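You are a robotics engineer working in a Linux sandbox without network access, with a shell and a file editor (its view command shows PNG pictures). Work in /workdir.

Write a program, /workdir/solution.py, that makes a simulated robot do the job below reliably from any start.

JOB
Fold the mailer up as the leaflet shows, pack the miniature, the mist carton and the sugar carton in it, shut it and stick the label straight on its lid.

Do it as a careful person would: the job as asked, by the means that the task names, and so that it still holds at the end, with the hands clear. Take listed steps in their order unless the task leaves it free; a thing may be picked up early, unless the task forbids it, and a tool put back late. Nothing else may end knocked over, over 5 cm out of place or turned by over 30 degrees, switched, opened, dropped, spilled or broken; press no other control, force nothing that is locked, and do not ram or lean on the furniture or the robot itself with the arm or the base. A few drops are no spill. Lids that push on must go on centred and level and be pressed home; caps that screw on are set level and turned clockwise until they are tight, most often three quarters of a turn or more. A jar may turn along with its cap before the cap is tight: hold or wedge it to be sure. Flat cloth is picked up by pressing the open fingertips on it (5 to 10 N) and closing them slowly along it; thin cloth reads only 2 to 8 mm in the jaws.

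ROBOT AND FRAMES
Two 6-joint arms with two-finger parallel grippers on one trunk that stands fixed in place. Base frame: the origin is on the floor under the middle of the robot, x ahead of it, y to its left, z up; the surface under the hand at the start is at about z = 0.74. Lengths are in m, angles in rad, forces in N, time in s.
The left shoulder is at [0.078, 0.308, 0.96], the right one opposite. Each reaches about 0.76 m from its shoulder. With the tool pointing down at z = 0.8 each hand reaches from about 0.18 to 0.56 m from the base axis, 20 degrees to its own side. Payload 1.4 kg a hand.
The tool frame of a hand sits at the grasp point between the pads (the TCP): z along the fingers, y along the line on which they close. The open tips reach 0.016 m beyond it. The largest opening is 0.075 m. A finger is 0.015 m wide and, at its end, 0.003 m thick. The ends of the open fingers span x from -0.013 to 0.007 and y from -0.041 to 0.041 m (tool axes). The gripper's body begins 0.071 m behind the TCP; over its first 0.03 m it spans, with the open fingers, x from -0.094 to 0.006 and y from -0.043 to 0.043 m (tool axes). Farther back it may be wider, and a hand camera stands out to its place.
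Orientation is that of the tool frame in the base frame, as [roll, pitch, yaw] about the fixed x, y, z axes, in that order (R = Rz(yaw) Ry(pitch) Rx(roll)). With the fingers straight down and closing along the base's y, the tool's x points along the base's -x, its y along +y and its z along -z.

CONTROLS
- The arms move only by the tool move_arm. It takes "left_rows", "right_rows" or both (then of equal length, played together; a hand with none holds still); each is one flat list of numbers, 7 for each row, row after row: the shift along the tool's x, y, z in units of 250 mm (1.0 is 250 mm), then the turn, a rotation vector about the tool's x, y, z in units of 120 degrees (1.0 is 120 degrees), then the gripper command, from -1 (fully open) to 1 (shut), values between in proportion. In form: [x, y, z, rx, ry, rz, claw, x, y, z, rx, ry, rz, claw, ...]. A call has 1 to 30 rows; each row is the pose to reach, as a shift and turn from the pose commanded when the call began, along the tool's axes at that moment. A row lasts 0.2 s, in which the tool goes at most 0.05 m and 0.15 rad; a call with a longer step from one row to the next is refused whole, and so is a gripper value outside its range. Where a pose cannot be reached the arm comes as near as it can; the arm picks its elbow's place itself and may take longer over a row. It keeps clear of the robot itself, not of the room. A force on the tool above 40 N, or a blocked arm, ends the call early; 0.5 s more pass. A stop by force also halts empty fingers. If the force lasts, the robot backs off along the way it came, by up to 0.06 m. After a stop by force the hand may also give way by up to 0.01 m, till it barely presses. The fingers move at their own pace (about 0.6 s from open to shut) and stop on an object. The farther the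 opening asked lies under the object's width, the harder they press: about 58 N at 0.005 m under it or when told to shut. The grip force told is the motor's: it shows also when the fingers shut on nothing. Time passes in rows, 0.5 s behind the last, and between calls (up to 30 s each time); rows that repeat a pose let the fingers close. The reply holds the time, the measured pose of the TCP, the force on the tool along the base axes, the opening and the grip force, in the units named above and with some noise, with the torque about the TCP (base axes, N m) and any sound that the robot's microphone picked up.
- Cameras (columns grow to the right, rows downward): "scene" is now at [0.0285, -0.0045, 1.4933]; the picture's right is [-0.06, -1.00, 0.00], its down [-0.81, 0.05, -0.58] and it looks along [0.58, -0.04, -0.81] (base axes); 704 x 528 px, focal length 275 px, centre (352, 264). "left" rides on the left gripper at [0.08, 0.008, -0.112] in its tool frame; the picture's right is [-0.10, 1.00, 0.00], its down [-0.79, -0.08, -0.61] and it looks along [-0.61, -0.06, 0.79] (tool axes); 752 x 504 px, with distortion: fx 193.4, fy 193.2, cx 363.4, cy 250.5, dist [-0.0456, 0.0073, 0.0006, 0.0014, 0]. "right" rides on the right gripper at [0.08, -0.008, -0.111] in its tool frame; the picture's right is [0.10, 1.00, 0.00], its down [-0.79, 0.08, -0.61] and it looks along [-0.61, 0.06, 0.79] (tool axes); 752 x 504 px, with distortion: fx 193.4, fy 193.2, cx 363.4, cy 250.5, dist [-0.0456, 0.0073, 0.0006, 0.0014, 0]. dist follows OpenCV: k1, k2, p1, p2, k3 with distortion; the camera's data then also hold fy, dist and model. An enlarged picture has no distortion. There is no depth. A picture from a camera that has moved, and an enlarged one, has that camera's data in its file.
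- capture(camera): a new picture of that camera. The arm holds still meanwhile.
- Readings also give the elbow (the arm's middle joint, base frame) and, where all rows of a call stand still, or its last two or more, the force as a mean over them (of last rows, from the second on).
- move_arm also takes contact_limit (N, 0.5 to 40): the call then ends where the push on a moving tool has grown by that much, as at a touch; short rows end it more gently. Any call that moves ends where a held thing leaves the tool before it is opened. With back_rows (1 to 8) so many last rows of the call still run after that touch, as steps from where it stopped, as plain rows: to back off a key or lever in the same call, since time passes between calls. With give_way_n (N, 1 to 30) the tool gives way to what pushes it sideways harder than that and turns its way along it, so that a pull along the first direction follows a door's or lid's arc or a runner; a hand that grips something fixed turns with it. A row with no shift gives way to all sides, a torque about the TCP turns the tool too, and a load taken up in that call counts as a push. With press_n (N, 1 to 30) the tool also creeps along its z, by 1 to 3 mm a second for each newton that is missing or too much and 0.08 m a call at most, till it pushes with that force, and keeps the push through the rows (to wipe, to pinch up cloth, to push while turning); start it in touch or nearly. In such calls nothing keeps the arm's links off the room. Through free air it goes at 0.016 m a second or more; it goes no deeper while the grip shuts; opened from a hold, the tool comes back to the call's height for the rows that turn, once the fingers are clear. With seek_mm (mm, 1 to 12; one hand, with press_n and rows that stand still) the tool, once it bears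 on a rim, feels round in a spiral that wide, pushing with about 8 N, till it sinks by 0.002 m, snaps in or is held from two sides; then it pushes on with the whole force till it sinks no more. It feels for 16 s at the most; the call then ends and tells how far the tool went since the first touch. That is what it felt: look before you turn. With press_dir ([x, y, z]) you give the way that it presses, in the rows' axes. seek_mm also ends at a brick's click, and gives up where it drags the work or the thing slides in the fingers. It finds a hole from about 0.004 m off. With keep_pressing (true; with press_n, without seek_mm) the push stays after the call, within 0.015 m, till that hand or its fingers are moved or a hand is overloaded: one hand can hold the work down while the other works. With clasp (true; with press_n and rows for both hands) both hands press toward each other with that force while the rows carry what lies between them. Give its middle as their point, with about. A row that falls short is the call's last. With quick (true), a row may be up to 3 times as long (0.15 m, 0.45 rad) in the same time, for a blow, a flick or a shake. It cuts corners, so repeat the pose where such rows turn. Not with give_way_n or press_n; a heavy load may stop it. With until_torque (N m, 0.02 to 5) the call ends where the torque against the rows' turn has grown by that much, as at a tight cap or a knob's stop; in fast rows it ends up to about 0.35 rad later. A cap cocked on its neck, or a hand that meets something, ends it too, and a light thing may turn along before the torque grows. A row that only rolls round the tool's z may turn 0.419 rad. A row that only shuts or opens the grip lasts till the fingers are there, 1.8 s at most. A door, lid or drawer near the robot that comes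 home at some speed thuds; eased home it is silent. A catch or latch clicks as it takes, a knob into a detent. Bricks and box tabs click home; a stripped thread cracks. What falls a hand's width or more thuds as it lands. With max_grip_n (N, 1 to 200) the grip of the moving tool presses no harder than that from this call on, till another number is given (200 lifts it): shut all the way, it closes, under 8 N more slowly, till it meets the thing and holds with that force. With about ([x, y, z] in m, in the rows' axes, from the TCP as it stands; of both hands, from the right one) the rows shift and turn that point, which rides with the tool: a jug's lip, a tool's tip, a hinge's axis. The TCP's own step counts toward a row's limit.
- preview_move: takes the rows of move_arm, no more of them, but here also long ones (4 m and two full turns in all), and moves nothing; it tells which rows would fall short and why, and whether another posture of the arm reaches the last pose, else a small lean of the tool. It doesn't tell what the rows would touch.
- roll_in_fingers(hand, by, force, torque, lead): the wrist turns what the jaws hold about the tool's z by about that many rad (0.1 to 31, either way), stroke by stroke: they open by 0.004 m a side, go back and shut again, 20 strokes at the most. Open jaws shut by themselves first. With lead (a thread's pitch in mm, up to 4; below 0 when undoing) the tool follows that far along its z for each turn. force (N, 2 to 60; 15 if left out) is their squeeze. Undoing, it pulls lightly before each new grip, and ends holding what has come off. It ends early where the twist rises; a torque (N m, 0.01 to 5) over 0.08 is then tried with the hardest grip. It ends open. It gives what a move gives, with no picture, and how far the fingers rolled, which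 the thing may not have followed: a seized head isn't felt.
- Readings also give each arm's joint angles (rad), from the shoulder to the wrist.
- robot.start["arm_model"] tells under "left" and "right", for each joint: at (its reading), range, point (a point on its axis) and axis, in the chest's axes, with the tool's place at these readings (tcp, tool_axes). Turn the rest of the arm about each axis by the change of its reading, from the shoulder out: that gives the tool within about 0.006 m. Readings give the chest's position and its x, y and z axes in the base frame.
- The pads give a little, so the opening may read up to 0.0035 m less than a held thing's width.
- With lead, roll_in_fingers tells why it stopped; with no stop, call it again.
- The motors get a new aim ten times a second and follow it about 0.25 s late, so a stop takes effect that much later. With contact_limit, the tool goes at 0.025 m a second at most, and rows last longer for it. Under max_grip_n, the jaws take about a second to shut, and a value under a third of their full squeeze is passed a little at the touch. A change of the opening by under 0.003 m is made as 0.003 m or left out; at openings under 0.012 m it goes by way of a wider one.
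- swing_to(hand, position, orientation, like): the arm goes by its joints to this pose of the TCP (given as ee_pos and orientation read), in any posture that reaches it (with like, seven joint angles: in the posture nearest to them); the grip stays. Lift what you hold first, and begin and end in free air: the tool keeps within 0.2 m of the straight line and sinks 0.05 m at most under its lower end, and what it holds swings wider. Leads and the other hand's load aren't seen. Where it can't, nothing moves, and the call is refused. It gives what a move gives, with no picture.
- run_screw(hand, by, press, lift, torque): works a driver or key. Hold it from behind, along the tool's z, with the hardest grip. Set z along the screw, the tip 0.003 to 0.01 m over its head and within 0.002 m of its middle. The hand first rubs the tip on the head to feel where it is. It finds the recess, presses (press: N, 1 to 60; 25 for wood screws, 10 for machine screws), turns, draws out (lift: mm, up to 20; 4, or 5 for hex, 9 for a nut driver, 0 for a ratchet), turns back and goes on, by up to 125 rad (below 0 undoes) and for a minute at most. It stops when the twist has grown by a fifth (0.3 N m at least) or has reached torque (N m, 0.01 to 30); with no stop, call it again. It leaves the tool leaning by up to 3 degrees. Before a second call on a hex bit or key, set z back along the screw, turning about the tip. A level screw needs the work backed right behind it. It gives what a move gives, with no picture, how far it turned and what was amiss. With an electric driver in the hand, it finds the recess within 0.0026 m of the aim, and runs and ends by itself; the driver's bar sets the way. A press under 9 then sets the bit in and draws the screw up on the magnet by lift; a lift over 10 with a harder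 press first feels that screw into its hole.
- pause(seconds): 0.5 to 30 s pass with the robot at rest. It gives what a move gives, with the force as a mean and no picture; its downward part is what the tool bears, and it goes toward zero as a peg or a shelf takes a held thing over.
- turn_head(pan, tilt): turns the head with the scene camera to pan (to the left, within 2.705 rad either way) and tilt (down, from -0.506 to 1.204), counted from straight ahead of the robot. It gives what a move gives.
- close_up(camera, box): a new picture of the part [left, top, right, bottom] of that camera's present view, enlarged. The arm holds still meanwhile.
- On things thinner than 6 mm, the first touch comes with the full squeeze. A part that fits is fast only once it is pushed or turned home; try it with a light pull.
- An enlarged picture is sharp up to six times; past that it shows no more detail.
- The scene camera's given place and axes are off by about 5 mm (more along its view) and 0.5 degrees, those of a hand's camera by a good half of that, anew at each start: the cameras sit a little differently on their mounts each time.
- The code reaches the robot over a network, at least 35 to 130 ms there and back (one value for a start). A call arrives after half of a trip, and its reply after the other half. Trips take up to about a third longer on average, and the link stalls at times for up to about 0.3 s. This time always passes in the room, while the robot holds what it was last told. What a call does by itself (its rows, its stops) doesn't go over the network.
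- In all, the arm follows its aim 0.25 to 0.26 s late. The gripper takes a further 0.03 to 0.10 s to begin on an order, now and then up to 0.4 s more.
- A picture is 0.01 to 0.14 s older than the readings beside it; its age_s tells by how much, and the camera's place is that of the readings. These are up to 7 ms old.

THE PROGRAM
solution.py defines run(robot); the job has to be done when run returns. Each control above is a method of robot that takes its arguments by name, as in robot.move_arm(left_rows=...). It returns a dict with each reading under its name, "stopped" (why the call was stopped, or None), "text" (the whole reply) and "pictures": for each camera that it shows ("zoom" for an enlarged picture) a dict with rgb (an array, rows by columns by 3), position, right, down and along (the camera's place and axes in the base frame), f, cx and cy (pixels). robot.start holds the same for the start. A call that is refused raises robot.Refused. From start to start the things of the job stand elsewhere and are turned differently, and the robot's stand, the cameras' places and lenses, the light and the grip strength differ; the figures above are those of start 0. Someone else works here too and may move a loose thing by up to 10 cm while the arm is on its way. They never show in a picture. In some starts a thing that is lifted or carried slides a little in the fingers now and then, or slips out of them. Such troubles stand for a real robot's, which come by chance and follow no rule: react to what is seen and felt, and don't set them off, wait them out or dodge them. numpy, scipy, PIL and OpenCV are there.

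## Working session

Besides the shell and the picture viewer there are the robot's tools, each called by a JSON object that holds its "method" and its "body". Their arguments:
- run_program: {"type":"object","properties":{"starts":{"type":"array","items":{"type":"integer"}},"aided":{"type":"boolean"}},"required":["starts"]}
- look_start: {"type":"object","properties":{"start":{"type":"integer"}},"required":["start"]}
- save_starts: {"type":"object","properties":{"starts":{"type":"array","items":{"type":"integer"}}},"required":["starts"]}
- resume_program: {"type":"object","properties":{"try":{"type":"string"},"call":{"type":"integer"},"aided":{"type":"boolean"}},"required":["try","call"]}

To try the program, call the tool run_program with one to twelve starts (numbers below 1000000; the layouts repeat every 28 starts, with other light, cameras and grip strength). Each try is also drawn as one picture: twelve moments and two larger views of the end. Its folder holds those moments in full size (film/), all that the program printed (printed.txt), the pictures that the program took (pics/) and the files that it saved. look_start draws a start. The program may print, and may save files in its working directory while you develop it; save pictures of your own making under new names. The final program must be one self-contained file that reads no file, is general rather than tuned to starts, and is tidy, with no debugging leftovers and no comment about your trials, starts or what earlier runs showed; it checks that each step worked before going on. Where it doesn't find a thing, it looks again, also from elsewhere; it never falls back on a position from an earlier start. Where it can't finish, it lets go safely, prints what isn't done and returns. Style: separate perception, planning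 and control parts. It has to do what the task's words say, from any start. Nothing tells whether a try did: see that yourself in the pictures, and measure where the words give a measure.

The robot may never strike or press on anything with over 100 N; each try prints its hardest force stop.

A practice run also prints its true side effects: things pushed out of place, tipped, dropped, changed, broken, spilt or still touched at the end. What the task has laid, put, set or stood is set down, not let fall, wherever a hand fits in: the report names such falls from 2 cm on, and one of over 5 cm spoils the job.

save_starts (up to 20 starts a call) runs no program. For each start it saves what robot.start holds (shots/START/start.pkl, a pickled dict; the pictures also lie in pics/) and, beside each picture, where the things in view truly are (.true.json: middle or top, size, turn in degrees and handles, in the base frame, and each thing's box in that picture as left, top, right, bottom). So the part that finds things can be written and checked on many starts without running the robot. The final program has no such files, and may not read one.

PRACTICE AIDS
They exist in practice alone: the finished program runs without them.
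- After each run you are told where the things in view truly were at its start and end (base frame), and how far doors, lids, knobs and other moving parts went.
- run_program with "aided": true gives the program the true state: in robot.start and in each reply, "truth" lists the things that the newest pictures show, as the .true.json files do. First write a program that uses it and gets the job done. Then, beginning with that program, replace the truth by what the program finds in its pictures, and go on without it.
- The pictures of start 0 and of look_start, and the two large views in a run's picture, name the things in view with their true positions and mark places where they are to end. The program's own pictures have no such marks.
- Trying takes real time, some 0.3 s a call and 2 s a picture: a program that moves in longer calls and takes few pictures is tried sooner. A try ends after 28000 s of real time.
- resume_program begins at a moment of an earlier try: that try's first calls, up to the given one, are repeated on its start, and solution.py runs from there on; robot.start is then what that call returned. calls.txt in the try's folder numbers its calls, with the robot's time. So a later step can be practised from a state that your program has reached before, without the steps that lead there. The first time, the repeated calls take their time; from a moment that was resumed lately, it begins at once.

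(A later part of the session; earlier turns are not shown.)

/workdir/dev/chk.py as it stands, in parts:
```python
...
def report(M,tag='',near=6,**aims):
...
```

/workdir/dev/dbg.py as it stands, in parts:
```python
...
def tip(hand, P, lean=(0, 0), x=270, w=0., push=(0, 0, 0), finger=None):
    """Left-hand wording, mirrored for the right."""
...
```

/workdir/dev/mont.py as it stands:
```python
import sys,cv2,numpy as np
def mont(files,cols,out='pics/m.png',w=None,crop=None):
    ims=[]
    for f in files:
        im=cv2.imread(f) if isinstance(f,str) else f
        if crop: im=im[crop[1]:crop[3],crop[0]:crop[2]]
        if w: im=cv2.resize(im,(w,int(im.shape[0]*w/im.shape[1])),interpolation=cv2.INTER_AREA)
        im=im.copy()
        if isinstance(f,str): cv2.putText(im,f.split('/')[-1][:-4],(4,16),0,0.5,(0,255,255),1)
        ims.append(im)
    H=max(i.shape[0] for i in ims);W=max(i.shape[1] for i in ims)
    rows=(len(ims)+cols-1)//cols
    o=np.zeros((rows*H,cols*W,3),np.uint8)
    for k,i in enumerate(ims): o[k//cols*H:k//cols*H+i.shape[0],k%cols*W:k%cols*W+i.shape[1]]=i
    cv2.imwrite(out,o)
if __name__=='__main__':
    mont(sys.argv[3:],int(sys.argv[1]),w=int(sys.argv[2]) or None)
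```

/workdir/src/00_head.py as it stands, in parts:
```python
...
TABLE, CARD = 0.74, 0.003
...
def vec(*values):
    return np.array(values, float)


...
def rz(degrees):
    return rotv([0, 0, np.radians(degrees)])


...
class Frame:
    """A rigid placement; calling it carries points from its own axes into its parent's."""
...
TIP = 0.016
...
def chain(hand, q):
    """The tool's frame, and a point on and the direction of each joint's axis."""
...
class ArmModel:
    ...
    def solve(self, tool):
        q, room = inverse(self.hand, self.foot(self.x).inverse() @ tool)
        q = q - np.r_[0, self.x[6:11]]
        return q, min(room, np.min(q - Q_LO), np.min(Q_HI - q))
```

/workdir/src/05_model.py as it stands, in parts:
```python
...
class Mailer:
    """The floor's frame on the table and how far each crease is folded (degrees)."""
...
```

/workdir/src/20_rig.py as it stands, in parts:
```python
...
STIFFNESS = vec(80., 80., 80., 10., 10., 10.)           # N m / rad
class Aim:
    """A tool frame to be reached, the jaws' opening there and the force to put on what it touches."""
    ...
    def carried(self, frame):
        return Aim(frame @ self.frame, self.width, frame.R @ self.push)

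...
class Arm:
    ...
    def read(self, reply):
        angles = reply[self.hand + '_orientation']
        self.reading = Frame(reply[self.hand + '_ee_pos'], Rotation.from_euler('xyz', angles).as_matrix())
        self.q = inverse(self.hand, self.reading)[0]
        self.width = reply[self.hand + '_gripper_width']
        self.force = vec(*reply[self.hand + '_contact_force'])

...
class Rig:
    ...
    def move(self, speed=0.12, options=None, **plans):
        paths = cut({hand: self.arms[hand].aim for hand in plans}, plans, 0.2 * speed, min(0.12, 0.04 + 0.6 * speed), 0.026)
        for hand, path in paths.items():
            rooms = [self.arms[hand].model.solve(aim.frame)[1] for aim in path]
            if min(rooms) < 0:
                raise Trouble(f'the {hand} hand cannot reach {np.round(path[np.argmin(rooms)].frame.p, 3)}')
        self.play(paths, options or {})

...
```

```bash
cd /workdir && cat src/00_head.py src/05_model.py
```

```text
"""Fold a roll-end mailer, pack three cartons in it, shut it and label it."""
import cv2
import numpy as np
from scipy.ndimage import map_coordinates
from scipy.optimize import least_squares
from scipy.spatial.transform import Rotation

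# ----------------------------------------------------------------------------------------------
# Geometry
# ----------------------------------------------------------------------------------------------

HANDS = ('left', 'right')
SIDE = {'left': 1., 'right': -1.}
TABLE, CARD = 0.74, 0.003


class Trouble(Exception):
    """A step could not be done."""


def vec(*values):
    return np.array(values, float)


def mm(*values):
    return np.array(values, float) / 1000


def unit(v):
    return np.asarray(v, float) / np.linalg.norm(v)


def rotv(v):
    return cv2.Rodrigues(np.asarray(v, float))[0]


def logv(R):
    return Rotation.from_matrix(R).as_rotvec()


def rx(degrees):
    return rotv([np.radians(degrees), 0, 0])


def ry(degrees):
    return rotv([0, np.radians(degrees), 0])


def rz(degrees):
    return rotv([0, 0, np.radians(degrees)])


def wrap(degrees, period=360.):
    return (degrees + period / 2) % period - period / 2


class Frame:
    """A rigid placement; calling it carries points from its own axes into its parent's."""

    def __init__(self, p=(0, 0, 0), R=None):
        self.p = np.array(p, float)
        self.R = np.eye(3) if R is None else np.array(R, float)

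    def __call__(self, points):
        return np.asarray(points, float) @ self.R.T + self.p

    def __matmul__(self, other):
        return Frame(self(other.p), self.R @ other.R)

    def inverse(self):
        return Frame(-self.R.T @ self.p, self.R.T)

    def nudged(self, x):
        """Shifted by x[:3] and turned about its own origin by x[3:6], in the parent's axes."""
        return Frame(self.p + x[:3], rotv(x[3:6]) @ self.R)

    @property
    def yaw(self):
        return np.degrees(np.arctan2(self.R[1, 0], self.R[0, 0]))


# The right half of the blank's outline in its own frame: x to the right, y toward the lid.
HALF = np.array([
    (0, -102), (5.5, -103.5), (9.5, -107.5), (11, -113), (90.5, -113), (90.5, -111.5), (107, -110.5), (132, -95.3),
    (132, -48), (160.5, -48), (160.5, -44.3), (231.5, -41), (231.5, 41), (160.5, 44.3), (160.5, 48), (132, 48),
    (132, 95.3), (107, 110.5), (90.5, 111.5), (90.5, 114.5), (83, 114.5), (83, 116), (92, 117), (102, 120.3),
    (112, 126), (122, 133.8), (131, 142.5), (139.7, 153.5), (139.7, 176.5), (82.7, 196.5), (82.7, 203.5),
    (78, 203.5), (78, 241), (76, 250), (71, 258), (63, 263), (54, 265), (0, 265)]) / 1000
OUTLINE = np.vstack([HALF, HALF[-2:0:-1] * [-1, 1]])


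def along_outline(polygon, step, shortest=0.006):
    """Points on the sides of a counter-clockwise polygon and the outward normals there."""
    points, normals = [], []
    for a, b in zip(polygon, np.roll(polygon, -1, 0)):
        length = np.linalg.norm(b - a)
        if length >= shortest:
            n = max(1, int(length / step))
            points += [[*(a + (b - a) * (k + .5) / n), 0] for k in range(n)]
            normals += [[(b - a)[1] / length, (a - b)[0] / length, 0]] * n
    return np.array(points), np.array(normals)


# ----------------------------------------------------------------------------------------------
# Arm kinematics
# ----------------------------------------------------------------------------------------------

Q_LO = vec(-2.583, -1.536, 0.035, -1.536, 0.035, -2.059)
Q_HI = vec(3.019, 2.059, 3.054, 1.536, 3.107, 2.059)
UPPER_ARM, FOREARM, FOREARM_BEND, WRIST = 0.264, 0.2522, 0.2402, 0.0738
WRIST_TO_TCP = vec(0.044, 0., 0.1667)
TIP = 0.016
DOWN = np.diag([-1., 1., -1.])


def shoulder(hand):
    return vec(0.06, 0.3 * SIDE[hand], 0.96)


def chain(hand, q):
    """The tool's frame, and a point on and the direction of each joint's axis."""
    s = SIDE[hand]
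    A = rotv([0, 0, -s * q[0]])

    def link(length, angle):
        return length * (A[:, 0] * np.sin(angle) + A[:, 2] * np.cos(angle))

    pitch = q[1] + q[2] + q[3]
    p1 = shoulder(hand) + 0.02 * A[:, 0]
    p2 = p1 + link(UPPER_ARM, q[1])
    p3 = p2 + link(FOREARM, q[1] + q[2] - FOREARM_BEND)
    p4 = p3 + link(WRIST, pitch)
    B = A @ rotv([0, pitch, 0])
    R = B @ rotv([-s * (q[4] - np.pi / 2), 0, 0]) @ rotv([0, 0, -s * q[5]])
    points = np.array([shoulder(hand), p1, p2, p3, p4, p4])
    axes = np.array([-s * A[:, 2], A[:, 1], A[:, 1], A[:, 1], -s * B[:, 0], -s * R[:, 2]])
    return Frame(p4 + R @ WRIST_TO_TCP, R), points, axes


def forward(hand, q):
    return chain(hand, q)[0]


def inverse(hand, tool):
    """Joint angles for a tool frame and the least room to a joint's end (negative: out of reach)."""
    s = SIDE[hand]
    w = tool.p - tool.R @ WRIST_TO_TCP - shoulder(hand)
    yaw = np.arctan2(w[1], w[0])
    B = rotv([0, 0, -yaw]) @ tool.R
    pitch = np.arctan2(B[0, 2], B[2, 2]) % (2 * np.pi)
    r = np.hypot(w[0], w[1]) - 0.02 - WRIST * np.sin(pitch)
    z = w[2] - WRIST * np.cos(pitch)
    c = (r * r + z * z - UPPER_ARM ** 2 - FOREARM ** 2) / (2 * UPPER_ARM * FOREARM)
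    bend = np.arccos(np.clip(c, -1, 1))
    lift = np.arctan2(r, z) - np.arctan2(FOREARM * np.sin(bend), UPPER_ARM + FOREARM * np.cos(bend))
    elbow = bend + FOREARM_BEND
    q = vec(-s * yaw, lift, elbow, pitch - lift - elbow, np.pi / 2 + s * np.arcsin(np.clip(B[1, 2], -1, 1)),
            -s * np.arctan2(B[1, 0], B[1, 1]))
    return q, min(np.min(q - Q_LO), np.min(Q_HI - q), 3 * (1 - c))


class ArmModel:
    """Where the tool and its camera truly are, given the joint angles."""

    # Standard deviations of: the arm's foot (shift, turn), five joint zeros, the camera's mount (shift, turn).
    SPREAD = vec(.012, .012, .006, .02, .02, .02, .02, .02, .04, .04, .05, .002, .002, .002, .004, .004, .004)

    def __init__(self, hand):
        self.hand = hand
        self.x = np.zeros(len(self.SPREAD))

    def foot(self, x):
        origin = shoulder(self.hand)
        return Frame(origin).nudged(x) @ Frame(-origin)

    def tool(self, q, x=None):
        x = self.x if x is None else x
        return self.foot(x) @ forward(self.hand, q + np.r_[0, x[6:11]])

    def camera(self, q, mount, x=None):
        x = self.x if x is None else x
        return self.tool(q, x) @ mount.nudged(x[11:])

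    def solve(self, tool):
        q, room = inverse(self.hand, self.foot(self.x).inverse() @ tool)
        q = q - np.r_[0, self.x[6:11]]
        return q, min(room, np.min(q - Q_LO), np.min(Q_HI - q))


# ----------------------------------------------------------------------------------------------
# The mailer and the hands as shapes
# ----------------------------------------------------------------------------------------------

def mirrored(half):
    return half + [(-x, y) for x, y in half[::-1]]


def panel_table():
    """Each panel's parent, a point of its crease, the way it runs from there, and its outline (mm, lying flat)."""
    table = {
        'floor': (None, (0, 0), (0, 1), mirrored([(93.3, -46.5), (93.3, 46.5)])),
        'front': ('floor', (0, -46.5), (0, -1),
                  mirrored([(3, -102.3), (9, -106.5), (11, -113), (90.5, -113), (90.5, -46.5)])),
        'back': ('floor', (0, 46.5), (0, 1), mirrored([(90.5, 46.5), (90.5, 113.5)])),
        'lid': ('back', (0, 113.5), (0, 1), mirrored([(82.7, 113.5), (82.7, 203.4)])),
        'flap': ('lid', (0, 203.4), (0, 1), mirrored([(78, 203.4), (78, 241), (76, 250), (71, 258), (63, 263), (54, 265)]))}
    ear = [(90, 50), (128, 50), (132, 54), (132, 95.3), (107, 110.5), (90, 111.5)]
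    for side, s in (('L', -1), ('R', 1)):
        for name, parent, crease, outline in (
                ('front ear', 'front', 90, [(x, -y) for x, y in ear[::-1]]),
                ('back ear', 'back', 90, ear),
                ('outer', 'floor', 93.3, [(93.3, -48), (160.4, -48), (160.4, 48), (93.3, 48)]),
                ('top', 'outer' + side, 160.4, [(160.4, -44.3), (167.3, -44.2), (167.3, 44.2), (160.4, 44.3)]),
                ('inner', 'top' + side, 167.3, [(167.3, -44.2), (231.5, -41), (231.5, 41), (167.3, 44.2)]),
                ('wing', 'lid', 82.4, [(82.4, 116), (92, 117), (102, 120.3), (112, 126), (122, 133.8), (131, 142.5),
                                       (139.7, 153.5), (139.7, 176.5), (82.4, 196.5)])):
            table[name + side] = (parent, (s * crease, 0), (s, 0), [(s * x, y) for x, y in outline[::s]])
    return {name: (parent, mm(*crease, 1.5), vec(*way, 0), np.array([(x, y, 1.5) for x, y in outline]) / 1000)
            for name, (parent, crease, way, outline) in table.items()}


PANELS = panel_table()


class Mailer:
    """The floor's frame on the table and how far each crease is folded (degrees)."""

    def __init__(self, frame, angles=None):
        self.frame, self.angles = frame, {name: 0. for name in PANELS if name != 'floor'}
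        self.angles.update(angles or {})

    def folded(self, **angles):
        return Mailer(self.frame, {**self.angles, **angles})

    def place(self, name):
        """What carries a panel from the flat blank's axes to where it is."""
        parent, crease, way, _ = PANELS[name]
        if parent is None:
            return self.frame
        turn = rotv(np.radians(self.angles[name]) * np.cross(way, [0, 0, 1]))
        return self.place(parent) @ Frame(crease - turn @ crease, turn)

    def outline(self, name):
        return self.place(name)(PANELS[name][3])


def lattice(low, high, step):
    axes = [np.linspace(a, b, max(2, int(np.ceil((b - a) / step)) + 1)) for a, b in zip(low, high)]
    return np.stack(np.meshgrid(*axes), -1).reshape(-1, 3)


# Height over the fingertip, the finger's two edges (tool x) and its thickness there, in mm.
FINGER = np.array([(0, -6, 4, 2.5), (4, -11, 6, 3), (16, -22, 6, 4.5), (28, -34, 6, 6), (48, -58, 6, 14), (60, -78, 6, 19),
                   (68, -98, 6, 22), (86, -98, 6, 22)]) / 1000


def hand_points(width):
    """Points on a hand in its tool frame: the fingers, and the rest of it."""
    fingers = []
    for up in np.r_[0:0.03:0.004, 0.03:0.087:0.008]:
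        a, b, thick = (np.interp(up, FINGER[:, 0], FINGER[:, k]) for k in (1, 2, 3))
        fingers += [(x, s * (width / 2 + t), TIP - up) for x in np.linspace(a, b, 3 + int((b - a) / 0.012))
                    for s in (-1, 1) for t in (0, thick)]
    motor = [(-0.044 + 0.03 * np.cos(a), 0.03 * np.sin(a), z) for a in np.arange(0, 6.2, 0.52) for z in np.arange(-0.2, -0.095, 0.015)]
    rest = [lattice(mm(-94, -43, -100), mm(6, 43, -71), 0.014), motor, lattice(mm(62, -26, -140), mm(104, 26, -100), 0.014),
            np.linspace(mm(-15, 0, -135), mm(75, 0, -125), 8)]
    return np.array(fingers), np.vstack(rest)
```

```bash
cd /workdir && cat src/20_rig.py src/30_job.py
```

```text
# ----------------------------------------------------------------------------------------------
# Control
# ----------------------------------------------------------------------------------------------

OPEN = 0.075
FRICTION = vec(.0055, .016, .013, .008, .009, .008)     # how far each joint stays behind its command, rad
BACKLASH = vec(.003, .0007, .0007, .0009, .0026, .002)
STIFFNESS = vec(80., 80., 80., 10., 10., 10.)           # N m / rad


class Aim:
    """A tool frame to be reached, the jaws' opening there and the force to put on what it touches."""

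    def __init__(self, frame, width, push=(0, 0, 0)):
        self.frame, self.width, self.push = frame, width, np.array(push, float)

    def toward(self, other, s):
        a, b = self.frame, other.frame
        frame = Frame(a.p + s * (b.p - a.p), a.R @ rotv(s * logv(a.R.T @ b.R)))
        return Aim(frame, self.width + s * (other.width - self.width), self.push + s * (other.push - self.push))

    def carried(self, frame):
        return Aim(frame @ self.frame, self.width, frame.R @ self.push)

    def shifted(self, shift):
        return Aim(Frame(self.frame.p + shift, self.frame.R), self.width, self.push)


class Arm:
    """One arm's state: what it was told, and what that takes to overcome friction."""

    def __init__(self, hand, reply):
        self.hand, self.model = hand, ArmModel(hand)
        self.read(reply)
        self.lash = np.zeros(6)
        self.restart()

    def read(self, reply):
        angles = reply[self.hand + '_orientation']
        self.reading = Frame(reply[self.hand + '_ee_pos'], Rotation.from_euler('xyz', angles).as_matrix())
        self.q = inverse(self.hand, self.reading)[0]
        self.width = reply[self.hand + '_gripper_width']
        self.force = vec(*reply[self.hand + '_contact_force'])

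    def restart(self, command=None):
        self.command, self.goal, self.lead = command or Aim(self.reading, self.width), self.q, np.zeros(6)
        self.aim = Aim(self.tool, self.width)

    @property
    def true_q(self):
        return self.q - self.lash

    @property
    def tool(self):
        return self.model.tool(self.true_q)

    @property
    def load(self):
        """The force that the fingertips put on what they touch, from how far the joints are bent."""
        tool, points, axes = chain(self.hand, self.q)
        levers = np.cross(axes, tool(vec(0, 0, TIP)) - points) / (STIFFNESS * FRICTION)[:, None]
        bent = (inverse(self.hand, self.command.frame)[0] - self.q) / FRICTION
        return np.linalg.lstsq(levers, bent, rcond=None)[0]

    def refit(self, sights):
        fit_arm(self.model, sights)
        self.aim = Aim(self.model.tool(self.goal), self.aim.width)

    def advance(self, aim):
        """Carry the plan on to an aim; gives what the motors have to be told for it."""
        goal, _ = self.model.solve(aim.frame)
        limit = np.maximum(FRICTION, np.abs(self.lead) - np.abs(goal - self.goal))
        self.lead = np.clip(self.lead + 3 * (goal - self.goal), -limit, limit)
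        self.lash = np.clip(self.lash + (goal - self.goal), -BACKLASH, BACKLASH)
        self.goal, self.aim = goal, aim
        tool, points, axes = chain(self.hand, goal)
        give = np.cross(axes, tool(vec(0, 0, TIP)) - points) @ aim.push / STIFFNESS
        return Aim(forward(self.hand, np.clip(goal + self.lead + self.lash + give, Q_LO + 0.01, Q_HI - 0.01)), aim.width)

    def rows(self, commands):
        """move_arm's rows for these commands."""
        rows, origin = [], self.command.frame.inverse()
        for command in commands:
            step = origin @ command.frame
            rows += [*(step.p / 0.25), *(logv(step.R) / np.radians(120)), np.clip(1 - 2 * command.width / OPEN, -1, 1)]
        self.command = commands[-1]
        return [float(v) for v in rows]


def cut(here, plans, shift, turn, jaw):
    """Cut the hands' lists of aims into steps of limited size; the k-th aims of both are reached together."""
    paths = {hand: [] for hand in plans}
    for k in range(max(map(len, plans.values()))):
        there = {hand: plan[k] if k < len(plan) and plan[k] else here[hand] for hand, plan in plans.items()}
        count = 1
        for hand in plans:
            step = here[hand].frame.inverse() @ there[hand].frame
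            count = max(count, np.linalg.norm(step.p) / shift, np.linalg.norm(logv(step.R)) / turn,
                        abs(there[hand].width - here[hand].width) / jaw,
                        np.linalg.norm(there[hand].push - here[hand].push) / 2.5)
        count = int(np.ceil(count - 1e-6))
        for hand in plans:
            paths[hand] += [here[hand].toward(there[hand], (i + 1) / count) for i in range(count)]
        here = there
    return paths


class Rig:
    """The robot, moved and read in the table's frame."""

    def __init__(self, robot):
        self.robot, self.reply = robot, robot.start
        self.arms = {hand: Arm(hand, robot.start) for hand in HANDS}
        self.eye_error = Frame()
        self.overview = None

    def take(self, reply):
        self.reply = reply
        for arm in self.arms.values():
            arm.read(reply)

    def move(self, speed=0.12, options=None, **plans):
        paths = cut({hand: self.arms[hand].aim for hand in plans}, plans, 0.2 * speed, min(0.12, 0.04 + 0.6 * speed), 0.026)
        for hand, path in paths.items():
            rooms = [self.arms[hand].model.solve(aim.frame)[1] for aim in path]
            if min(rooms) < 0:
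                raise Trouble(f'the {hand} hand cannot reach {np.round(path[np.argmin(rooms)].frame.p, 3)}')
        self.play(paths, options or {})

    def play(self, paths, options):
        commands = {hand: [self.arms[hand].advance(aim) for aim in path] for hand, path in paths.items()}
        commands = cut({hand: self.arms[hand].command for hand in paths}, commands, 0.049, 0.148, OPEN)
        for first in range(0, len(next(iter(commands.values()))), 30):
            told = {hand: self.arms[hand].command for hand in paths}
            rows = {hand + '_rows': self.arms[hand].rows(part[first:first + 30]) for hand, part in commands.items()}
            verdict = self.robot.preview_move(**rows)['text']
            if 'fall short' in verdict:
                for hand in paths:
                    self.arms[hand].restart(told[hand])
                raise Trouble(verdict)
            self.take(self.robot.move_arm(**rows, **options))
            if self.reply['stopped']:
                for hand in paths:
                    self.arms[hand].restart()
                raise Trouble(f"a move was stopped ({self.reply['stopped']})")

    def settle(self, *hands, tolerance=0.0012, tries=2):
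        """Take out what friction has left between a free hand and its aim."""
        for _ in range(tries):
            off = [h for h in hands if np.linalg.norm(self.arms[h].tool.p - self.arms[h].aim.frame.p) > tolerance]
            if not off:
                return
            for hand in off:
                arm = self.arms[hand]
                error = arm.goal - arm.true_q
                reverse = (error * arm.lead < 0) & (np.abs(error) > 0.002)
                arm.lead = np.where(reverse, np.sign(error) * 0.85 * FRICTION, arm.lead + error)
            self.play({hand: [self.arms[hand].aim] for hand in off}, {})

    def look(self, point=None, size=None):
        """A picture from the head camera: all of it, or enlarged to show size (m, top to bottom) round a point."""
        if point is None:
            view = self.overview = View(self.robot.capture(camera='scene')['pictures']['scene'])
        else:
            whole = self.overview
            radius = max(size / 2 * whole.f[0] / ((point - whole.frame.p) @ whole.frame.R[:, 2]), 30) * vec(4 / 3, 1)
            radius = np.minimum(radius, whole.size / 2)
            middle = np.clip(whole.project(point), radius, whole.size - radius)
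            box = [int(round(v)) for v in (*(middle - radius), *(middle + radius))]
            view = View(self.robot.close_up(camera='scene', box=box)['pictures']['zoom'])
        view.frame = self.eye_error @ view.frame
        return view

    def hand_view(self, hand):
        """A picture from a hand's camera, and that camera's mount on the tool."""
        arm = self.arms[hand]
        view = View(self.robot.capture(camera=hand)['pictures'][hand])
        mount = arm.reading.inverse() @ view.frame
        view.frame = arm.model.camera(arm.true_q, mount)
        return view, mount


# ----------------------------------------------------------------------------------------------
# The job
# ----------------------------------------------------------------------------------------------

def parked(hand):
    return Aim(Frame([0.24, 0.52 * SIDE[hand], 1.0], DOWN), OPEN)


def find_blank(rig):
    blank, score = search_blank(rig.look())
    if score < 0.3:
        raise Trouble('the blank is not in sight')
    view = rig.look(blank(mm(0, 60, 0)), 0.46)
    return fit_blank(view, blank)[0], view


def calibrate(rig, blank, hand):
    """Look at the flat blank from several postures and fit the arm's errors."""
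    arm, s = rig.arms[hand], SIDE[hand]
    middle = vec(blank.p[0], blank.p[1], TABLE)
    # place (ahead, outward, up), lean to the side, lean ahead, roll
    stations = [((0, 80, 160), 0, 0, 0), ((30, 60, 130), 10, 0, -70), ((40, 130, 120), 40, 10, -20), ((-40, 140, 110), 45, 30, 50),
                ((-40, 30, 130), 5, 30, 0), ((-20, -20, 130), 20, 10, 70), ((20, -30, 130), 0, 5, 100), ((-20, 110, 120), -15, -10, 40),
                ((-50, 90, 110), 0, 0, -80)]
    sights = []
    for place, side, ahead, roll in stations:
        aim = Aim(Frame(middle + mm(*place) * [1, s, 1], rx(-s * side) @ ry(-ahead) @ rz(-s * roll) @ DOWN), OPEN)
        if arm.model.solve(aim.frame)[1] < 0.05:
            print('skip', hand, place)
            continue
        rig.move(speed=0.18, **{hand: [aim]})
        view, mount = rig.hand_view(hand)
        starts = [np.zeros(6)] if len(sights) > 1 else [np.r_[0, 0, 0, v] for v in np.r_[np.zeros((1, 3)), 0.07 * np.eye(3), -0.07 * np.eye(3)]]
        reaches = (16, 10, 6, 4, 3) if len(sights) > 1 else (25, 16, 10, 6, 4, 3)
        frame, edges, hits = max((fit_camera(view, view.frame.nudged(x), blank, reaches) for x in starts), key=lambda fit: fit[2])
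        if hits > 90:
            sights.append((arm.true_q, mount, edges))
            arm.refit(sights)
        print(hand, hits, len(edges.points), np.round((frame.p - view.frame.p) * 1000, 1), np.round(np.degrees(logv(frame.R @ view.frame.R.T)), 1))
    print(hand, [round(float(np.median(np.abs(e.misfit(arm.model.camera(q, m))))), 2) for q, m, e in sights], np.round(arm.model.x * 1000, 1))
    rig.move(speed=0.2, **{hand: [parked(hand)]})
```

```bash
cd /workdir && cat src/10_see.py dev/dbg.py dev/chk.py dev/off.py dev/mk.sh dev/show.sh dev/e8.py dev/e3.py
```

```text
# ----------------------------------------------------------------------------------------------
# Perception
# ----------------------------------------------------------------------------------------------

class View:
    """A picture and the frame (right, down, along) of the camera that took it."""

    def __init__(self, picture):
        self.rgb = np.ascontiguousarray(picture['rgb'])
        axes = np.array([picture['right'], picture['down'], picture['along']], float).T
        self.frame = Frame(picture['position'], Rotation.from_matrix(axes).as_matrix())
        self.f = vec(picture['f'], picture.get('fy', picture['f']))
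        self.centre = vec(picture['cx'], picture['cy'])
        self.dist = picture.get('dist')
        self.size = vec(self.rgb.shape[1], self.rgb.shape[0])
        smooth = cv2.GaussianBlur(self.rgb.astype(np.float32), (0, 0), 0.8) + 4
        self.log = np.log(smooth)
        self.light = smooth.mean(2)
        self.brown = self.log @ np.float32([1, -0.7, -0.3])

    def project(self, points, frame=None):
        frame = frame or self.frame
        d = (np.asarray(points) - frame.p) @ frame.R
        depth = np.maximum(d[..., 2], 1e-3)
        x, y = d[..., 0] / depth, d[..., 1] / depth
        if self.dist is not None:
            k1, k2, p1, p2, _ = self.dist
            r2 = np.minimum(x * x + y * y, 9.)
            s = 1 + k1 * r2 + k2 * r2 * r2
            x, y = x * s + 2 * p1 * x * y + p2 * (r2 + 2 * x * x), y * s + p1 * (r2 + 2 * y * y) + 2 * p2 * x * y
        return np.stack([x, y], -1) * self.f + self.centre

    def shows(self, pixels, border=5):
        return np.all((pixels > border) & (pixels < self.size - border), -1)

    def sample(self, image, pixels):
        return map_coordinates(image, [pixels[..., 1], pixels[..., 0]], order=1, mode='nearest')

    def rectified(self, image, plane, xs, ys):
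        """The image as it lies on a plane's x-y grid (rows follow ys), and where the picture covers it."""
        grid = np.stack([*np.meshgrid(xs, ys), np.zeros((len(ys), len(xs)))], -1)
        pixels = self.project(plane(grid)).astype(np.float32)
        return cv2.remap(image, pixels[..., 0], pixels[..., 1], cv2.INTER_LINEAR), self.shows(pixels, 1)


class Edges:
    """Places in a picture where the card ends, searched for across the expected outline."""

    def __init__(self, view, frame, points, normals, reach):
        pixels = view.project(points, frame)
        tangent = view.project(points + 1e-4 * np.cross([0, 0, 1], normals), frame) - pixels
        across = tangent[:, ::-1] * [1, -1] / np.maximum(np.linalg.norm(tangent, axis=1), 1e-9)[:, None]
        across *= np.sign(np.sum(across * (view.project(points + 1e-4 * normals, frame) - pixels), 1))[:, None]
        steps = np.arange(-reach - 2, reach + 2.1, 0.5)
        probes = pixels[:, None] + steps[None, :, None] * across[:, None]
        brown, light = view.sample(view.brown, probes), view.sample(view.light, probes)
        drop = sum(brown[:, k:k - 8] - brown[:, 8 - k:len(steps) - k] for k in range(3)) / 3
        drop[(light[:, :-8] < 50) | (light[:, 8:] < 60)] = 0
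        ahead = (points - frame.p) @ frame.R[:, 2] > 0.35 * np.linalg.norm(points - frame.p, axis=1)
        self.keep = ahead & view.shows(pixels) & (drop.max(1) > 0.05)
        self.view, self.points, self.across = view, points[self.keep], across[self.keep]
        self.found = (pixels + steps[4:-4][drop.argmax(1)][:, None] * across)[self.keep]

    def misfit(self, frame):
        return np.sum((self.view.project(self.points, frame) - self.found) * self.across, 1)


def blank_edges(view, frame, blank, reach):
    points, normals = along_outline(OUTLINE, 0.004)
    points, normals = blank(points), normals @ blank.R.T
    facing = np.sum((frame.p - points) * normals, 1) > 0
    points[:, 2] = np.where(facing, TABLE + CARD / 2, TABLE + CARD)
    return Edges(view, frame, points, normals, reach)


def fit_camera(view, frame, blank, reaches, free=np.eye(6), spread=(.03, .2)):
    """Move a camera's frame (along the given freedoms) till the blank's outline lies on its edges."""
    x = np.zeros(free.shape[1])
    weight = 1 / np.repeat(spread, 3)
    for reach in reaches:
        edges = blank_edges(view, frame.nudged(free @ x), blank, reach)
        x = least_squares(lambda v: np.r_[edges.misfit(frame.nudged(free @ v)), weight * (free @ v)], x,
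                          loss='cauchy', f_scale=max(0.7, reach / 5), x_scale=0.01, xtol=1e-4, ftol=1e-4).x
    frame = frame.nudged(free @ x)
    return frame, edges, int(np.sum(np.abs(edges.misfit(frame)) < 1.2))


def search_blank(view):
    """The blank's rough place and turn, by trying its outline everywhere on the table."""
    cell = 0.005
    xs, ys = np.arange(-0.15, 1.0, cell), np.arange(-0.7, 0.7, cell)
    plane = Frame([0, 0, TABLE + CARD])
    brown, seen = view.rectified(view.brown, plane, xs, ys)
    light, _ = view.rectified(view.light, plane, xs, ys)
    brown = cv2.GaussianBlur(brown, (0, 0), 1.2)
    slopes = np.dstack(np.gradient(brown)[::-1])
    slopes /= np.linalg.norm(slopes, axis=2, keepdims=True) + 0.01
    slopes *= cv2.erode((seen & (light > 55)).astype(np.uint8), np.ones((3, 3)))[..., None]
    points, normals = along_outline(OUTLINE, 0.004)
    half, best = 60, (-np.inf, None)
    for yaw in range(0, 360, 3):
        template = np.zeros((2 * half + 1, 2 * half + 1, 2), np.float32)
        cells = np.round(points @ rz(yaw).T / cell).astype(int) + half
        np.add.at(template, (cells[:, 1], cells[:, 0]), -(normals @ rz(yaw).T)[:, :2])
        _, score, _, (i, j) = cv2.minMaxLoc(cv2.matchTemplate(slopes.astype(np.float32), template, cv2.TM_CCORR))
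        if score > best[0]:
            best = (score, Frame([xs[i + half], ys[j + half], TABLE], rz(yaw)))
    return best[1], best[0] / len(points)


def fit_blank(view, blank, reaches=(14, 8, 5, 3)):
    """The blank's frame, refined by sliding and turning it on the table."""
    frame, _, hits = fit_camera(view, view.frame, blank, reaches, np.eye(6)[:, [0, 1, 5]])
    return view.frame @ frame.inverse() @ blank, hits


def fit_arm(model, sights):
    """Set an arm's model so that all of its camera's sights of the blank agree."""
    def misfit(x):
        parts = [0.5 * edges.misfit(model.camera(q, mount, x)) for q, mount, edges in sights]
        parts = [e / np.sqrt(1 + np.abs(e) / 3) * np.sqrt(40 / len(e)) for e in parts]
        return np.concatenate(parts + [x / model.SPREAD])

    model.x = least_squares(misfit, model.x, x_scale=model.SPREAD, xtol=1e-4, ftol=1e-4).x


import pickle
np.set_printoptions(precision=4, suppress=True, linewidth=170)
LOG = []



class Spy:
    """Counts calls, and logs pictures and truth."""
    def __init__(self, robot):
        self.r = robot; self.start = robot.start; self.Refused = robot.Refused; self.n = globals().get('CALL0', 0); self.truth = {}
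    def __getattr__(self, name):
        def call(**kw):
            rep = getattr(self.r, name)(**kw); self.n += 1
            txt = rep.get('text', '')
            if name == 'move_arm' and (globals().get('VERB') or any(w in txt for w in ('short', 'sound', 'click'))):
                print(f'#{self.n} TEXT', ' / '.join(l for l in txt.split('\n') if not l.startswith(('left_', 'right_', 'chest', 'head', 't:')))[:420])
            if rep.get('truth'):
                self.truth = {t['name'].replace('mailer ', ''): t for t in rep['truth']}
            return rep
        return call


def angles(g, tag=''):
    T = g.robot.truth
    m = T.get('mailer', {})
    print(f'#{g.robot.n} t={g.reply["t"]}', tag, m.get('centre'), m.get('yaw'), m.get('tilt'), ' '.join(f"{''.join(w[0] for w in k.split())}={t['now']:.0f}" for k, t in sorted(T.items()) if 'now' in t and abs(t['now']) > 0.5))


def tell(g, h, tag='', F=None):
    a = g.arms[h]; F = (F or Frame()).inverse()
    print(f'#{g.robot.n}', tag, h[0], 'tip', np.round(F(a.tool(vec(0, 0, TIP))) * 1000, 1), 'err', np.round(F.R @ (a.tool(vec(0, 0, TIP)) - a.aim.frame(vec(0, 0, TIP))) * 1000, 1),
          'L', np.round(F.R @ a.load, 1), 'w', a.width)


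def keep(g, **extra):
    """Store the state for a resume from this call."""
    st = dict(arms={h: dict(x=a.model.x, lash=a.lash, lead=a.lead, goal=a.goal, command=(a.command.frame.p, a.command.frame.R, a.command.width), aim=(a.aim.frame.p, a.aim.frame.R, a.aim.width, a.aim.push)) for h, a in g.arms.items()},
              eye=(g.eye_error.p, g.eye_error.R), n=g.robot.n, reply={k: v for k, v in g.reply.items() if k not in ('pictures', 'truth', 'text')},
              extra={k: (('F', v.p, v.R) if isinstance(v, Frame) else v) for k, v in extra.items()})
    pickle.dump(st, open(f'state{g.robot.n}.pkl', 'wb'))
    print('kept', g.robot.n)


def restore(robot):
    st = pickle.loads(STATE)
    r = Spy(robot); r.n = st['n']; r.start = st['reply']
    g = Rig(r)
    for h, s in st['arms'].items():
        a = g.arms[h]; a.model.x, a.lash, a.lead, a.goal = s['x'], s['lash'], s['lead'], s['goal']
        a.command = Aim(Frame(*s['command'][:2]), s['command'][2]); a.aim = Aim(Frame(*s['aim'][:2]), *s['aim'][2:])
    g.eye_error = Frame(*st['eye'])
    g.look()
    return g, {k: (Frame(v[1], v[2]) if isinstance(v, tuple) and v and v[0] == 'F' else v) for k, v in st['extra'].items()}


def tipaim(P, z, xh, w=0., push=(0, 0, 0), finger=0):
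    """Fingertip at P (mm), fingers along z, tool x near xh."""
    z = unit(z); x = unit(np.asarray(xh, float) - z * (z @ xh)); R = np.array([x, np.cross(z, x), z]).T
    return Aim(Frame(np.asarray(P, float) / 1000 - R @ vec(0, finger * (w / 2 + 0.0015), TIP), R), w, push)
def sd(d): return np.sin(np.radians(d))
def cd(d): return np.cos(np.radians(d))
def snap(g, B, tag='', at=(0, 40, 20), size=0.42):
    v = g.look(B(mm(*at)), size); angles(g, tag); return v


def tellf(g, h, tag, F, finger):
    a = g.arms[h]; F = F.inverse(); o = vec(0, finger * (a.width / 2 + 0.0015), TIP); o2 = vec(0, finger * (a.aim.width / 2 + 0.0015), TIP)
    print(f'#{g.robot.n}', tag, h[0], 'tip', np.round(F(a.tool(o)) * 1000, 1), 'aim', np.round(F(a.aim.frame(o2)) * 1000, 1), 'L', np.round(F.R @ a.load, 1), 'w', a.width)


def tip(hand, P, lean=(0, 0), x=270, w=0., push=(0, 0, 0), finger=None):
    """Left-hand wording, mirrored for the right."""
    m = vec(SIDE[hand], 1, 1)
    z = unit(m * [np.tan(np.radians(lean[0])), np.tan(np.radians(lean[1])), -1]); xh = m * [cd(x), sd(x), 0]
    y = unit(np.cross(z, xh)); R = np.array([np.cross(y, z), y, z]).T
    f = 0 if finger is None else np.sign(y @ (m * finger))
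    return Aim(Frame(m * mm(*P) - R @ vec(0, f * (w / 1000 / 2 + 0.0015), TIP), R), w / 1000, m * push)


def tt(g, h, tag, F, finger=None):
    a = g.arms[h]; f = 0 if finger is None else np.sign(a.tool.R[:, 1] @ F.R @ (vec(SIDE[h], 1, 1) * finger)); F = F.inverse()
    o = vec(0, f * (a.width / 2 + 0.0015), TIP); o2 = vec(0, f * (a.aim.width / 2 + 0.0015), TIP)
    r = lambda v: ','.join(f'{x:.0f}' for x in v)
    print(f'  {tag} {h[0]} tip {r(F(a.tool(o)) * 1000)} aim {r(F(a.aim.frame(o2)) * 1000)} L {np.round(F.R @ a.load, 1)} w {a.width * 1000:.1f}')


_HV = {}
def hzoom(g, h, p, r=30, name=None):
    if h not in _HV:
        v, mount = g.hand_view(h); _HV[h] = (v, mount)
    v, mount = _HV[h]; u = v.project(np.asarray(p, float), mount)
    rgb = g.robot.close_up(camera=h, box=[int(u[0] - r * 1.5), int(u[1] - r), int(u[0] + r * 1.5), int(u[1] + r)])['pictures']['zoom']['rgb']
    if name: cv2.imwrite(name + '.png', cv2.cvtColor(np.ascontiguousarray(rgb), cv2.COLOR_RGB2BGR))
    return rgb
def ang(g, *names):
    T = g.robot.truth
    return [round(T[n]['now']) if n in T else None for n in names]
from scipy.spatial import cKDTree
def panel_dist(M,name,pts):
    loc=M.place(name).inverse()(pts); poly=PANELS[name][3][:,:2]
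    a=poly; b=np.roll(poly,-1,0); d=b-a
    t=np.clip(((loc[:,None,:2]-a)*d).sum(2)/(d*d).sum(1),0,1)
    e=np.linalg.norm(loc[:,None,:2]-a-t[...,None]*d,axis=2).min(1)
    x,y=loc[:,0:1],loc[:,1:2]
    ins=(((a[:,1]>y)!=(b[:,1]>y))&(x<a[:,0]+(y-a[:,1])*d[:,0]/np.where(d[:,1]==0,1e-9,d[:,1]))).sum(1)%2==1
    return np.hypot(np.where(ins,0,e),loc[:,2]-0.0015)-0.0015
def arm_pts(h,aim):
    q,room=inverse(h,aim.frame); _,P,ax=chain(h,q); out=[]
    for a,b,r in ((P[1],P[2],.04),(P[2],P[3],.033),(P[3],P[4],.03),(P[4],P[4]+SIDE[h]*ax[4]*0.085,.03)):
        for s in np.linspace(0,1,8): out.append((*(a+s*(b-a)),r))
    return np.array(out),room,q
def allpts(aim): 
    f,r=hand_points(aim.width); return aim.frame(np.vstack([f,r]))
def hands_gap(al,ar):
    L=np.vstack([np.c_[allpts(al),np.zeros(len(allpts(al)))],arm_pts('left',al)[0]]); R=np.vstack([np.c_[allpts(ar),np.zeros(len(allpts(ar)))],arm_pts('right',ar)[0]])
    from scipy.spatial.distance import cdist
    return (cdist(L[:,:3],R[:,:3])-L[:,3:]-R[:,3]).min()
def report(M,tag='',near=6,**aims):
    s=tag
    for h,a in aims.items():
        q,room=inverse(h,a.frame); p=allpts(a); f,r=hand_points(a.width); hi=np.r_[f[:,2]<TIP-0.012,np.ones(len(r),bool)]
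        s+=f' | {h[0]} room {room:.2f}'+(f'(J{np.argmin(np.minimum(q-Q_LO,Q_HI-q))+1})' if room<0.15 else '')+f' tbl {(p[hi,2].min()-TABLE)*1000:.0f}'
        for n in PANELS:
            d=panel_dist(M,n,p[hi]).min()*1000
            if d<near: s+=f' {n}:{d:.0f}'
    if len(aims)==2: s+=f' | gap {hands_gap(aims["left"],aims["right"])*1000:.0f} cmd {hands_gap(cmd("left",aims["left"]),cmd("right",aims["right"]))*1000:.0f}'
    print(s)
def draw(M,aims,views=((0,90),(0,0),(90,0)),scale=1000,size=420,out='pics/m.png',centre=(0,30,70)):
    ims=[]
    for az,el in views:
        R=(M.frame.R@rz(az)@rx(90-el)); c=M.frame(mm(*centre)); im=np.full((size,size,3),255,np.uint8)
        def pr(p): q=(p-c)@R; return np.round(np.c_[size/2+q[:,0]*scale,size/2-q[:,1]*scale]).astype(np.int32)
        for n in PANELS: cv2.polylines(im,[pr(M.outline(n))],True,(40,90,150),1,cv2.LINE_AA)
        for a,col in zip(aims,((200,60,0),(0,130,0),(0,0,200),(150,0,150))):
            for u in pr(allpts(a)): cv2.circle(im,tuple(u),1,col,-1)
        ims.append(im)
    return np.hstack(ims)
def cmd(h,a):
    q=inverse(h,a.frame)[0]; tool,P,ax=chain(h,q); return Aim(forward(h,q+np.cross(ax,tool(vec(0,0,TIP))-P)@a.push/STIFFNESS),a.width)
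import sys,os,glob,json,time
for f in sorted(glob.glob('/workdir/src/*.py'))+['/workdir/dev/dbg.py']: exec(compile(open(f).read(),f,'exec'))
sys.path.insert(0,'/workdir/dev')
from mont import mont
def lastrun(): return sorted(glob.glob('/workdir/runs/*'))[-1]
def bgr(v): return cv2.cvtColor(v.rgb,cv2.COLOR_RGB2BGR)
def loadview(png):
    j=json.load(open(png[:-4]+'.json')); j['rgb']=cv2.cvtColor(cv2.imread(png),cv2.COLOR_BGR2RGB); return View(j)
def truth(i):
    T={}
    for c in ['scene','right','left']:
        for t in json.load(open(f'/workdir/shots/{i}/pics/000_{c}.true.json'))['things']: T[t['name']]=t
    return T
def dots(im,uv,col=(0,0,255),r=1):
    for u in np.atleast_2d(uv):
        if np.abs(u).max()<3000: cv2.circle(im,tuple(np.round(u*8).astype(int)),r*8,col,-1,cv2.LINE_AA,3)
exec(open('/workdir/dev/chk.py').read())
#!/bin/bash
# usage: mk.sh main.py [state.pkl]
cd /workdir; cat src/*.py dev/dbg.py $1 > solution.py
if [ -n "$2" ]; then python3 -c "print('\nSTATE =', repr(open('$2','rb').read()))" >> solution.py; fi
python3 -m py_compile solution.py
#!/bin/bash
cd /workdir; d=$(ls -d runs/* | tail -1); echo $d $(date +%T); cat $d/printed.txt | cut -c1-${1:-200}; ls $d/pics | grep png | sed 's/.png//' | tr '\n' ' '

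def run(robot):
    g, st = restore(robot); B = st['blank']
    def go(speed=0.1, **k): g.move(speed=speed, **{h: [a.carried(B) for a in v] for h, v in k.items()})
    def S(*n): g.look(B(mm(-70,-20,0)),0.25); return ang(g,*n),g.robot.truth['mailer']['tilt']
    CH=('left outer wall','left wall top','left inner wall','left front ear','front wall')
    a=g.arms['left']
    def now(d=None):
        f=0 if d is None else np.sign(a.tool.R[:,1]@B.R@vec(*d)); p=B.inverse()(a.tool(vec(0,f*(a.width/2+.0015),TIP)))*1000; L=B.R.T@a.load
        return f'({p[0]:.0f},{p[1]:.0f},{p[2]:.1f} L {L[0]:.1f},{L[1]:.1f},{L[2]:.1f})'
    def H(z,push=(0,0,0)): return tip('right',(-20,-20,z),(20,0),270,push=push)
    go(right=[H(140),H(15)]); go(0.03, right=[H(3), H(3,(0, 0, -13))])
    D=(-1,0,0)
    def T(x,z,push=(0,0,0),t=8): return tip('left',(x,-25,z),(t,0),270,40,push,finger=D)
    def E(th,F=3):
        M=Mailer(Frame(),dict(outerL=th*.8,topL=th,innerL=th)); f=M.place('innerL'); p=f(mm(-232,0,0.5))*1000
        return T(p[0],p[2],F*(f.R@vec(1,0,0)+vec(1,0,0))/2)
    go(left=[T(-238, 100), T(-238, 10)]); g.settle('left')
    go(0.03, left=[T(-238, 0.5)])
    go(0.02, left=[T(-232, 0.5), T(-232, 0.5, (1, 0, 0)), T(-232, 0.5, (3, 0, 0))]); print(now(D))
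    for seg in ((3,6,9),(12,15),(18,),(21,)):
        go(0.04, left=[E(t) for t in seg]); print(seg[-1],now(D),S(*CH))
    go(0.05,left=[E(21,0),E(17,0),E(12,0),T(-245,40)]); print('free',S(*CH))
    def H1(z,push=(0,0,0)): return tip('right',(-105,0,z),(20,0),270,push=push)
    go(right=[H(3),H(20),H1(20)]); go(0.04,right=[H1(3),H1(3,(0,0,-10))])
    def U(x,y,z=3): return tip('left',(x,y,z),(45,40),225)
    go(left=[T(-250,60),U(-240,-60,60),U(-240,-60,8)]); go(0.04,left=[U(-235,-55),U(-212,-28)]); print('under',now(),S(*CH))
    for P in ((-160,-30),(-125,-35),(-117,-60),(-112,-88),(-90,-97),(-45,-98)):
        go(0.05,left=[U(*P)]); print(P,now(),S(*CH))
    def H2(z,push=(0,0,0)): return tip('right',(-30,0,z),(35,0),270,push=push)
    go(right=[H1(3),H1(40),H2(40)]); go(0.04,right=[H2(3),H2(3,(0,0,-16))]); print('held',S(*CH),g.robot.truth['mailer'])
    keep(g,blank=B)
    def P(a,r=52,off=4,push=0): return tip('left',(-45,-46.5-r*cd(a)-off*sd(a),1.5+r*sd(a)-off*cd(a)),(40,40),215,push=push*vec(0,sd(a),cd(a)))
    last=0
    for b in (15,30,50,70,90,110):
        go(0.04,left=[P(c,push=2) for c in np.linspace(last,b,4)[1:]]); last=b; print(b,now(),S('front wall','back wall'))
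    go(0.08,left=[P(b) for b in (110,90,60,30)]); print('free',now(),S('front wall'))
    keep(g,blank=B)

def run(robot):
    g = Rig(Spy(robot))
    g.move(speed=0.2, left=[parked('left')], right=[parked('right')])
    g.robot.turn_head(pan=0., tilt=1.1)
    blank, view = find_blank(g)
    frame, _, hits = fit_camera(view, view.frame, blank, (3, 2), spread=(.005, .01))
    print(blank.p, blank.yaw, hits, frame.p - view.frame.p)
    g.eye_error = frame @ view.frame.inverse()
    for h in HANDS: calibrate(g, blank, h)
    keep(g, blank=blank)
    for h in HANDS:
        s=SIDE[h]
        for P,R in ((vec(0.40,-0.045+s*0.03,TABLE+CARD),DOWN),(vec(0.36,-0.045+s*0.18,TABLE),rx(-s*45)@DOWN)):
            def at(z): return Aim(Frame(P+vec(0,0,z)-R[:,2]*TIP,R),0.)
            g.move(**{h:[at(0.12),at(0.03)]}); tell(g,h,'above')
            g.settle(h); tell(g,h,'settled')
            for z in (0.012,0.006,0.0,-0.005,-0.01,-0.02,-0.03):
                g.move(speed=0.04,**{h:[at(z)]}); tell(g,h,z); print('    ',np.round(1000*(inverse(h,g.arms[h].command.frame)[0]-g.arms[h].q)), g.reply[h+'_moment'])
            g.move(**{h:[at(0.12)]})
        g.move(**{h:[parked(h)]})
```

View /workdir/start0/pics/000_scene.png

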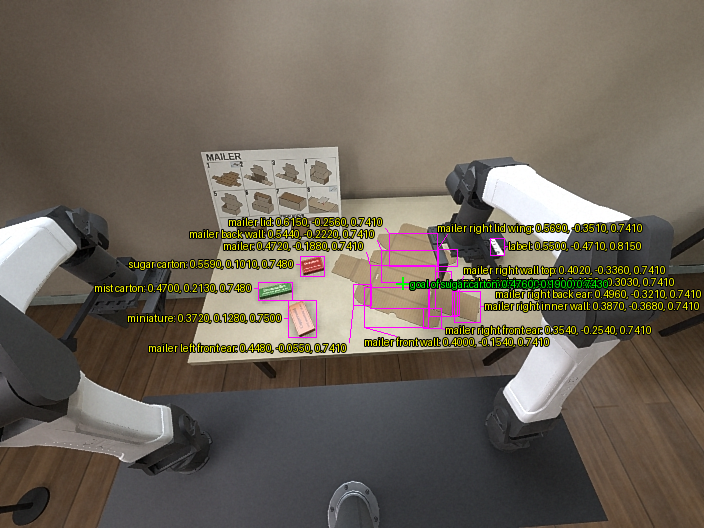

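```bash
cd /workdir && cat dev/e5.py && python3 - <<'E'
import re
s=open('src/20_rig.py').read()
s=s.replace('''    def refit(self, sights):''','''    @property
    def lag(self):
        """How far the fingertips are from their aim."""
        return self.aim.frame(vec(0, 0, TIP)) - self.tool(vec(0, 0, TIP))

    @property
    def lacking(self):
        """The further push that would bring the fingertips to their aim."""
        tool, points, axes = chain(self.hand, self.q)
        levers = np.cross(axes, tool(vec(0, 0, TIP)) - points)
        return np.linalg.solve(levers.T @ (levers / STIFFNESS[:, None]), self.lag)

    def refit(self, sights):''')
s=s.replace('''    def shifted(self, shift):''','''    def pushing(self, push):
        return Aim(self.frame, self.width, push)

    def shifted(self, shift):''')
s=s.replace('''    def settle(self, *hands''','''    def drive(self, hand, aims, most, speed=0.06, gain=0.9):
        """Go on against what resists, with as much push (up to most, N) as the last step lacked."""
        arm = self.arms[hand]
        push = arm.aim.push + gain * arm.lacking
        push = arm.aim.frame.R.T @ push * min(1., most / max(np.linalg.norm(push), 1e-6))
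        self.move(speed, **{hand: [aim.pushing(arm.aim.frame.R @ push) for aim in aims]})

    def settle(self, *hands''')
open('src/20_rig.py','w').write(s)
E
cat > /tmp/t.py <<'E'
exec(open('/workdir/dev/off.py').read())
B=Frame([0.425,-0.045,TABLE],rz(-96)); M=Mailer(B)
def U(x,y,z=3,w=0,l=(45,40),d=310): return tip('left',(x,y,z),l,d,w,finger=(0,0,-1)).carried(B)
def H1(z,push=(0,0,0)): return tip('right',(-20,0,z),(20,0),270,push=push).carried(B)
for w in (0,40):
  for P in ((-235,-55),(-212,-28),(-160,-30),(-117,-60),(-90,-97),(-45,-98)):
    report(M,str(P),near=-5,left=U(*P,z=1.5,w=w),right=H1(3,(0,0,-13)))
report(M,'old',near=-5,left=U(-235,-55,d=225))
E
python3 /tmp/t.py
```

```text
def run(robot):
    g, st = restore(robot); B = st['blank']
    def go(speed=0.1, **k): g.move(speed=speed, **{h: [a.carried(B) for a in v] for h, v in k.items()})
    D = (0, 0, -1); zr=(-sd(20),0,-cd(20))
    go(right=[tipaim((30, -80, 150), zr, (0, -1, 0)), tipaim((30, -80, 15), zr, (0, -1, 0))]); go(0.03, right=[tipaim((30, -80, 3), zr, (0, -1, 0)), tipaim((30, -80, 3), zr, (0, -1, 0), push=(-3, 0, -14))])
    y=-72
    def arc(a,r,off=0): return (-90-r*cd(a)-off*sd(a), y, 1.5+r*sd(a)-off*cd(a))
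    first=True
    for tilt,F in ((35,6),(15,6),(55,6)):
        z = (sd(tilt), 0, -cd(tilt)); X = (0, -1, 0)
        def T(P,push=(0,0,0),w=0.06): return tipaim(P,z,X,w,push,finger=1)
        go(left=[T((-140, y, 60)), T((-140, y, 12))]); g.settle('left')
        go(0.03, left=[T((-140, y, 1), (0, 0, 0))]); tellf(g, 'left', 'down', B, 1)
        go(0.02, left=[T((-133, y, 1), (0, 0, -1)), T((-133, y, 1), (F, 0, -1))]); tellf(g, 'left', 'in', B, 1)
        for a in (10,25,45):
            go(0.02, left=[T(arc(a,43), (F*.7*cd(a), 0, -F*.7*sd(a)))]); tellf(g, 'left', a, B, 1)
            snap(g, B, f'{a}', (-110, -60, 0), 0.16)
        go(0.03, left=[T(arc(45,43)),T(arc(35,65))])
        snap(g, B, f'free', (-110, -60, 0), 0.16)
        if g.robot.truth['left front ear']['now']>4: break
    else: return
    def T(P,push=(0,0,0),w=0.0): return tipaim(P,z,X,w,push,finger=1)
    go(0.03, left=[T((-160,y,10)),T((-150,y,2)),T((-120,y,2),(2,0,0))]); snap(g, B, f'under again', (-110, -60, 0), 0.16)
    for th in (45,70,90,120,150,175):
        go(0.04, left=[T(arc(a,30,5)) for a in np.arange(max(20,th-50),th+1,5)])
        snap(g, B, f'at {th}', (-110, -60, 0), 0.16)
        go(0.06, left=[T(arc(a,30,5)) for a in np.arange(th,14,-15)])
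        snap(g, B, f'off {th}', (-110, -60, 0), 0.16)
        if th==90:
          g.robot.pause(seconds=10)
          snap(g, B, f'off {th} later', (-110, -60, 0), 0.16)
(-235, -55) | l room 0.64 tbl 9 | r room 1.01 tbl 16 | gap 254 cmd 265
(-212, -28) | l room 0.72 tbl 9 | r room 1.01 tbl 16 | gap 227 cmd 240
(-160, -30) | l room 0.67 tbl 9 | r room 1.01 tbl 16 | gap 175 cmd 190
(-117, -60) | l room 0.55 tbl 9 | r room 1.01 tbl 16 | gap 142 cmd 154
(-90, -97) | l room 0.42 tbl 9 | r room 1.01 tbl 16 | gap 139 cmd 147
(-45, -98) | l room 0.48 tbl 9 | r room 1.01 tbl 16 | gap 108 cmd 116
(-235, -55) | l room 0.64 tbl 9 | r room 1.01 tbl 16 | gap 233 cmd 240
(-212, -28) | l room 0.73 tbl 9 | r room 1.01 tbl 16 | gap 208 cmd 216
(-160, -30) | l room 0.69 tbl 9 | r room 1.01 tbl 16 | gap 158 cmd 165
(-117, -60) | l room 0.57 tbl 9 | r room 1.01 tbl 16 | gap 123 cmd 125
(-90, -97) | l room 0.44 tbl 9 | r room 1.01 tbl 16 | gap 118 cmd 114
(-45, -98) | l room 0.51 tbl 9 | r room 1.01 tbl 16 | gap 87 cmd 81
old | l room 0.50 tbl -11
```

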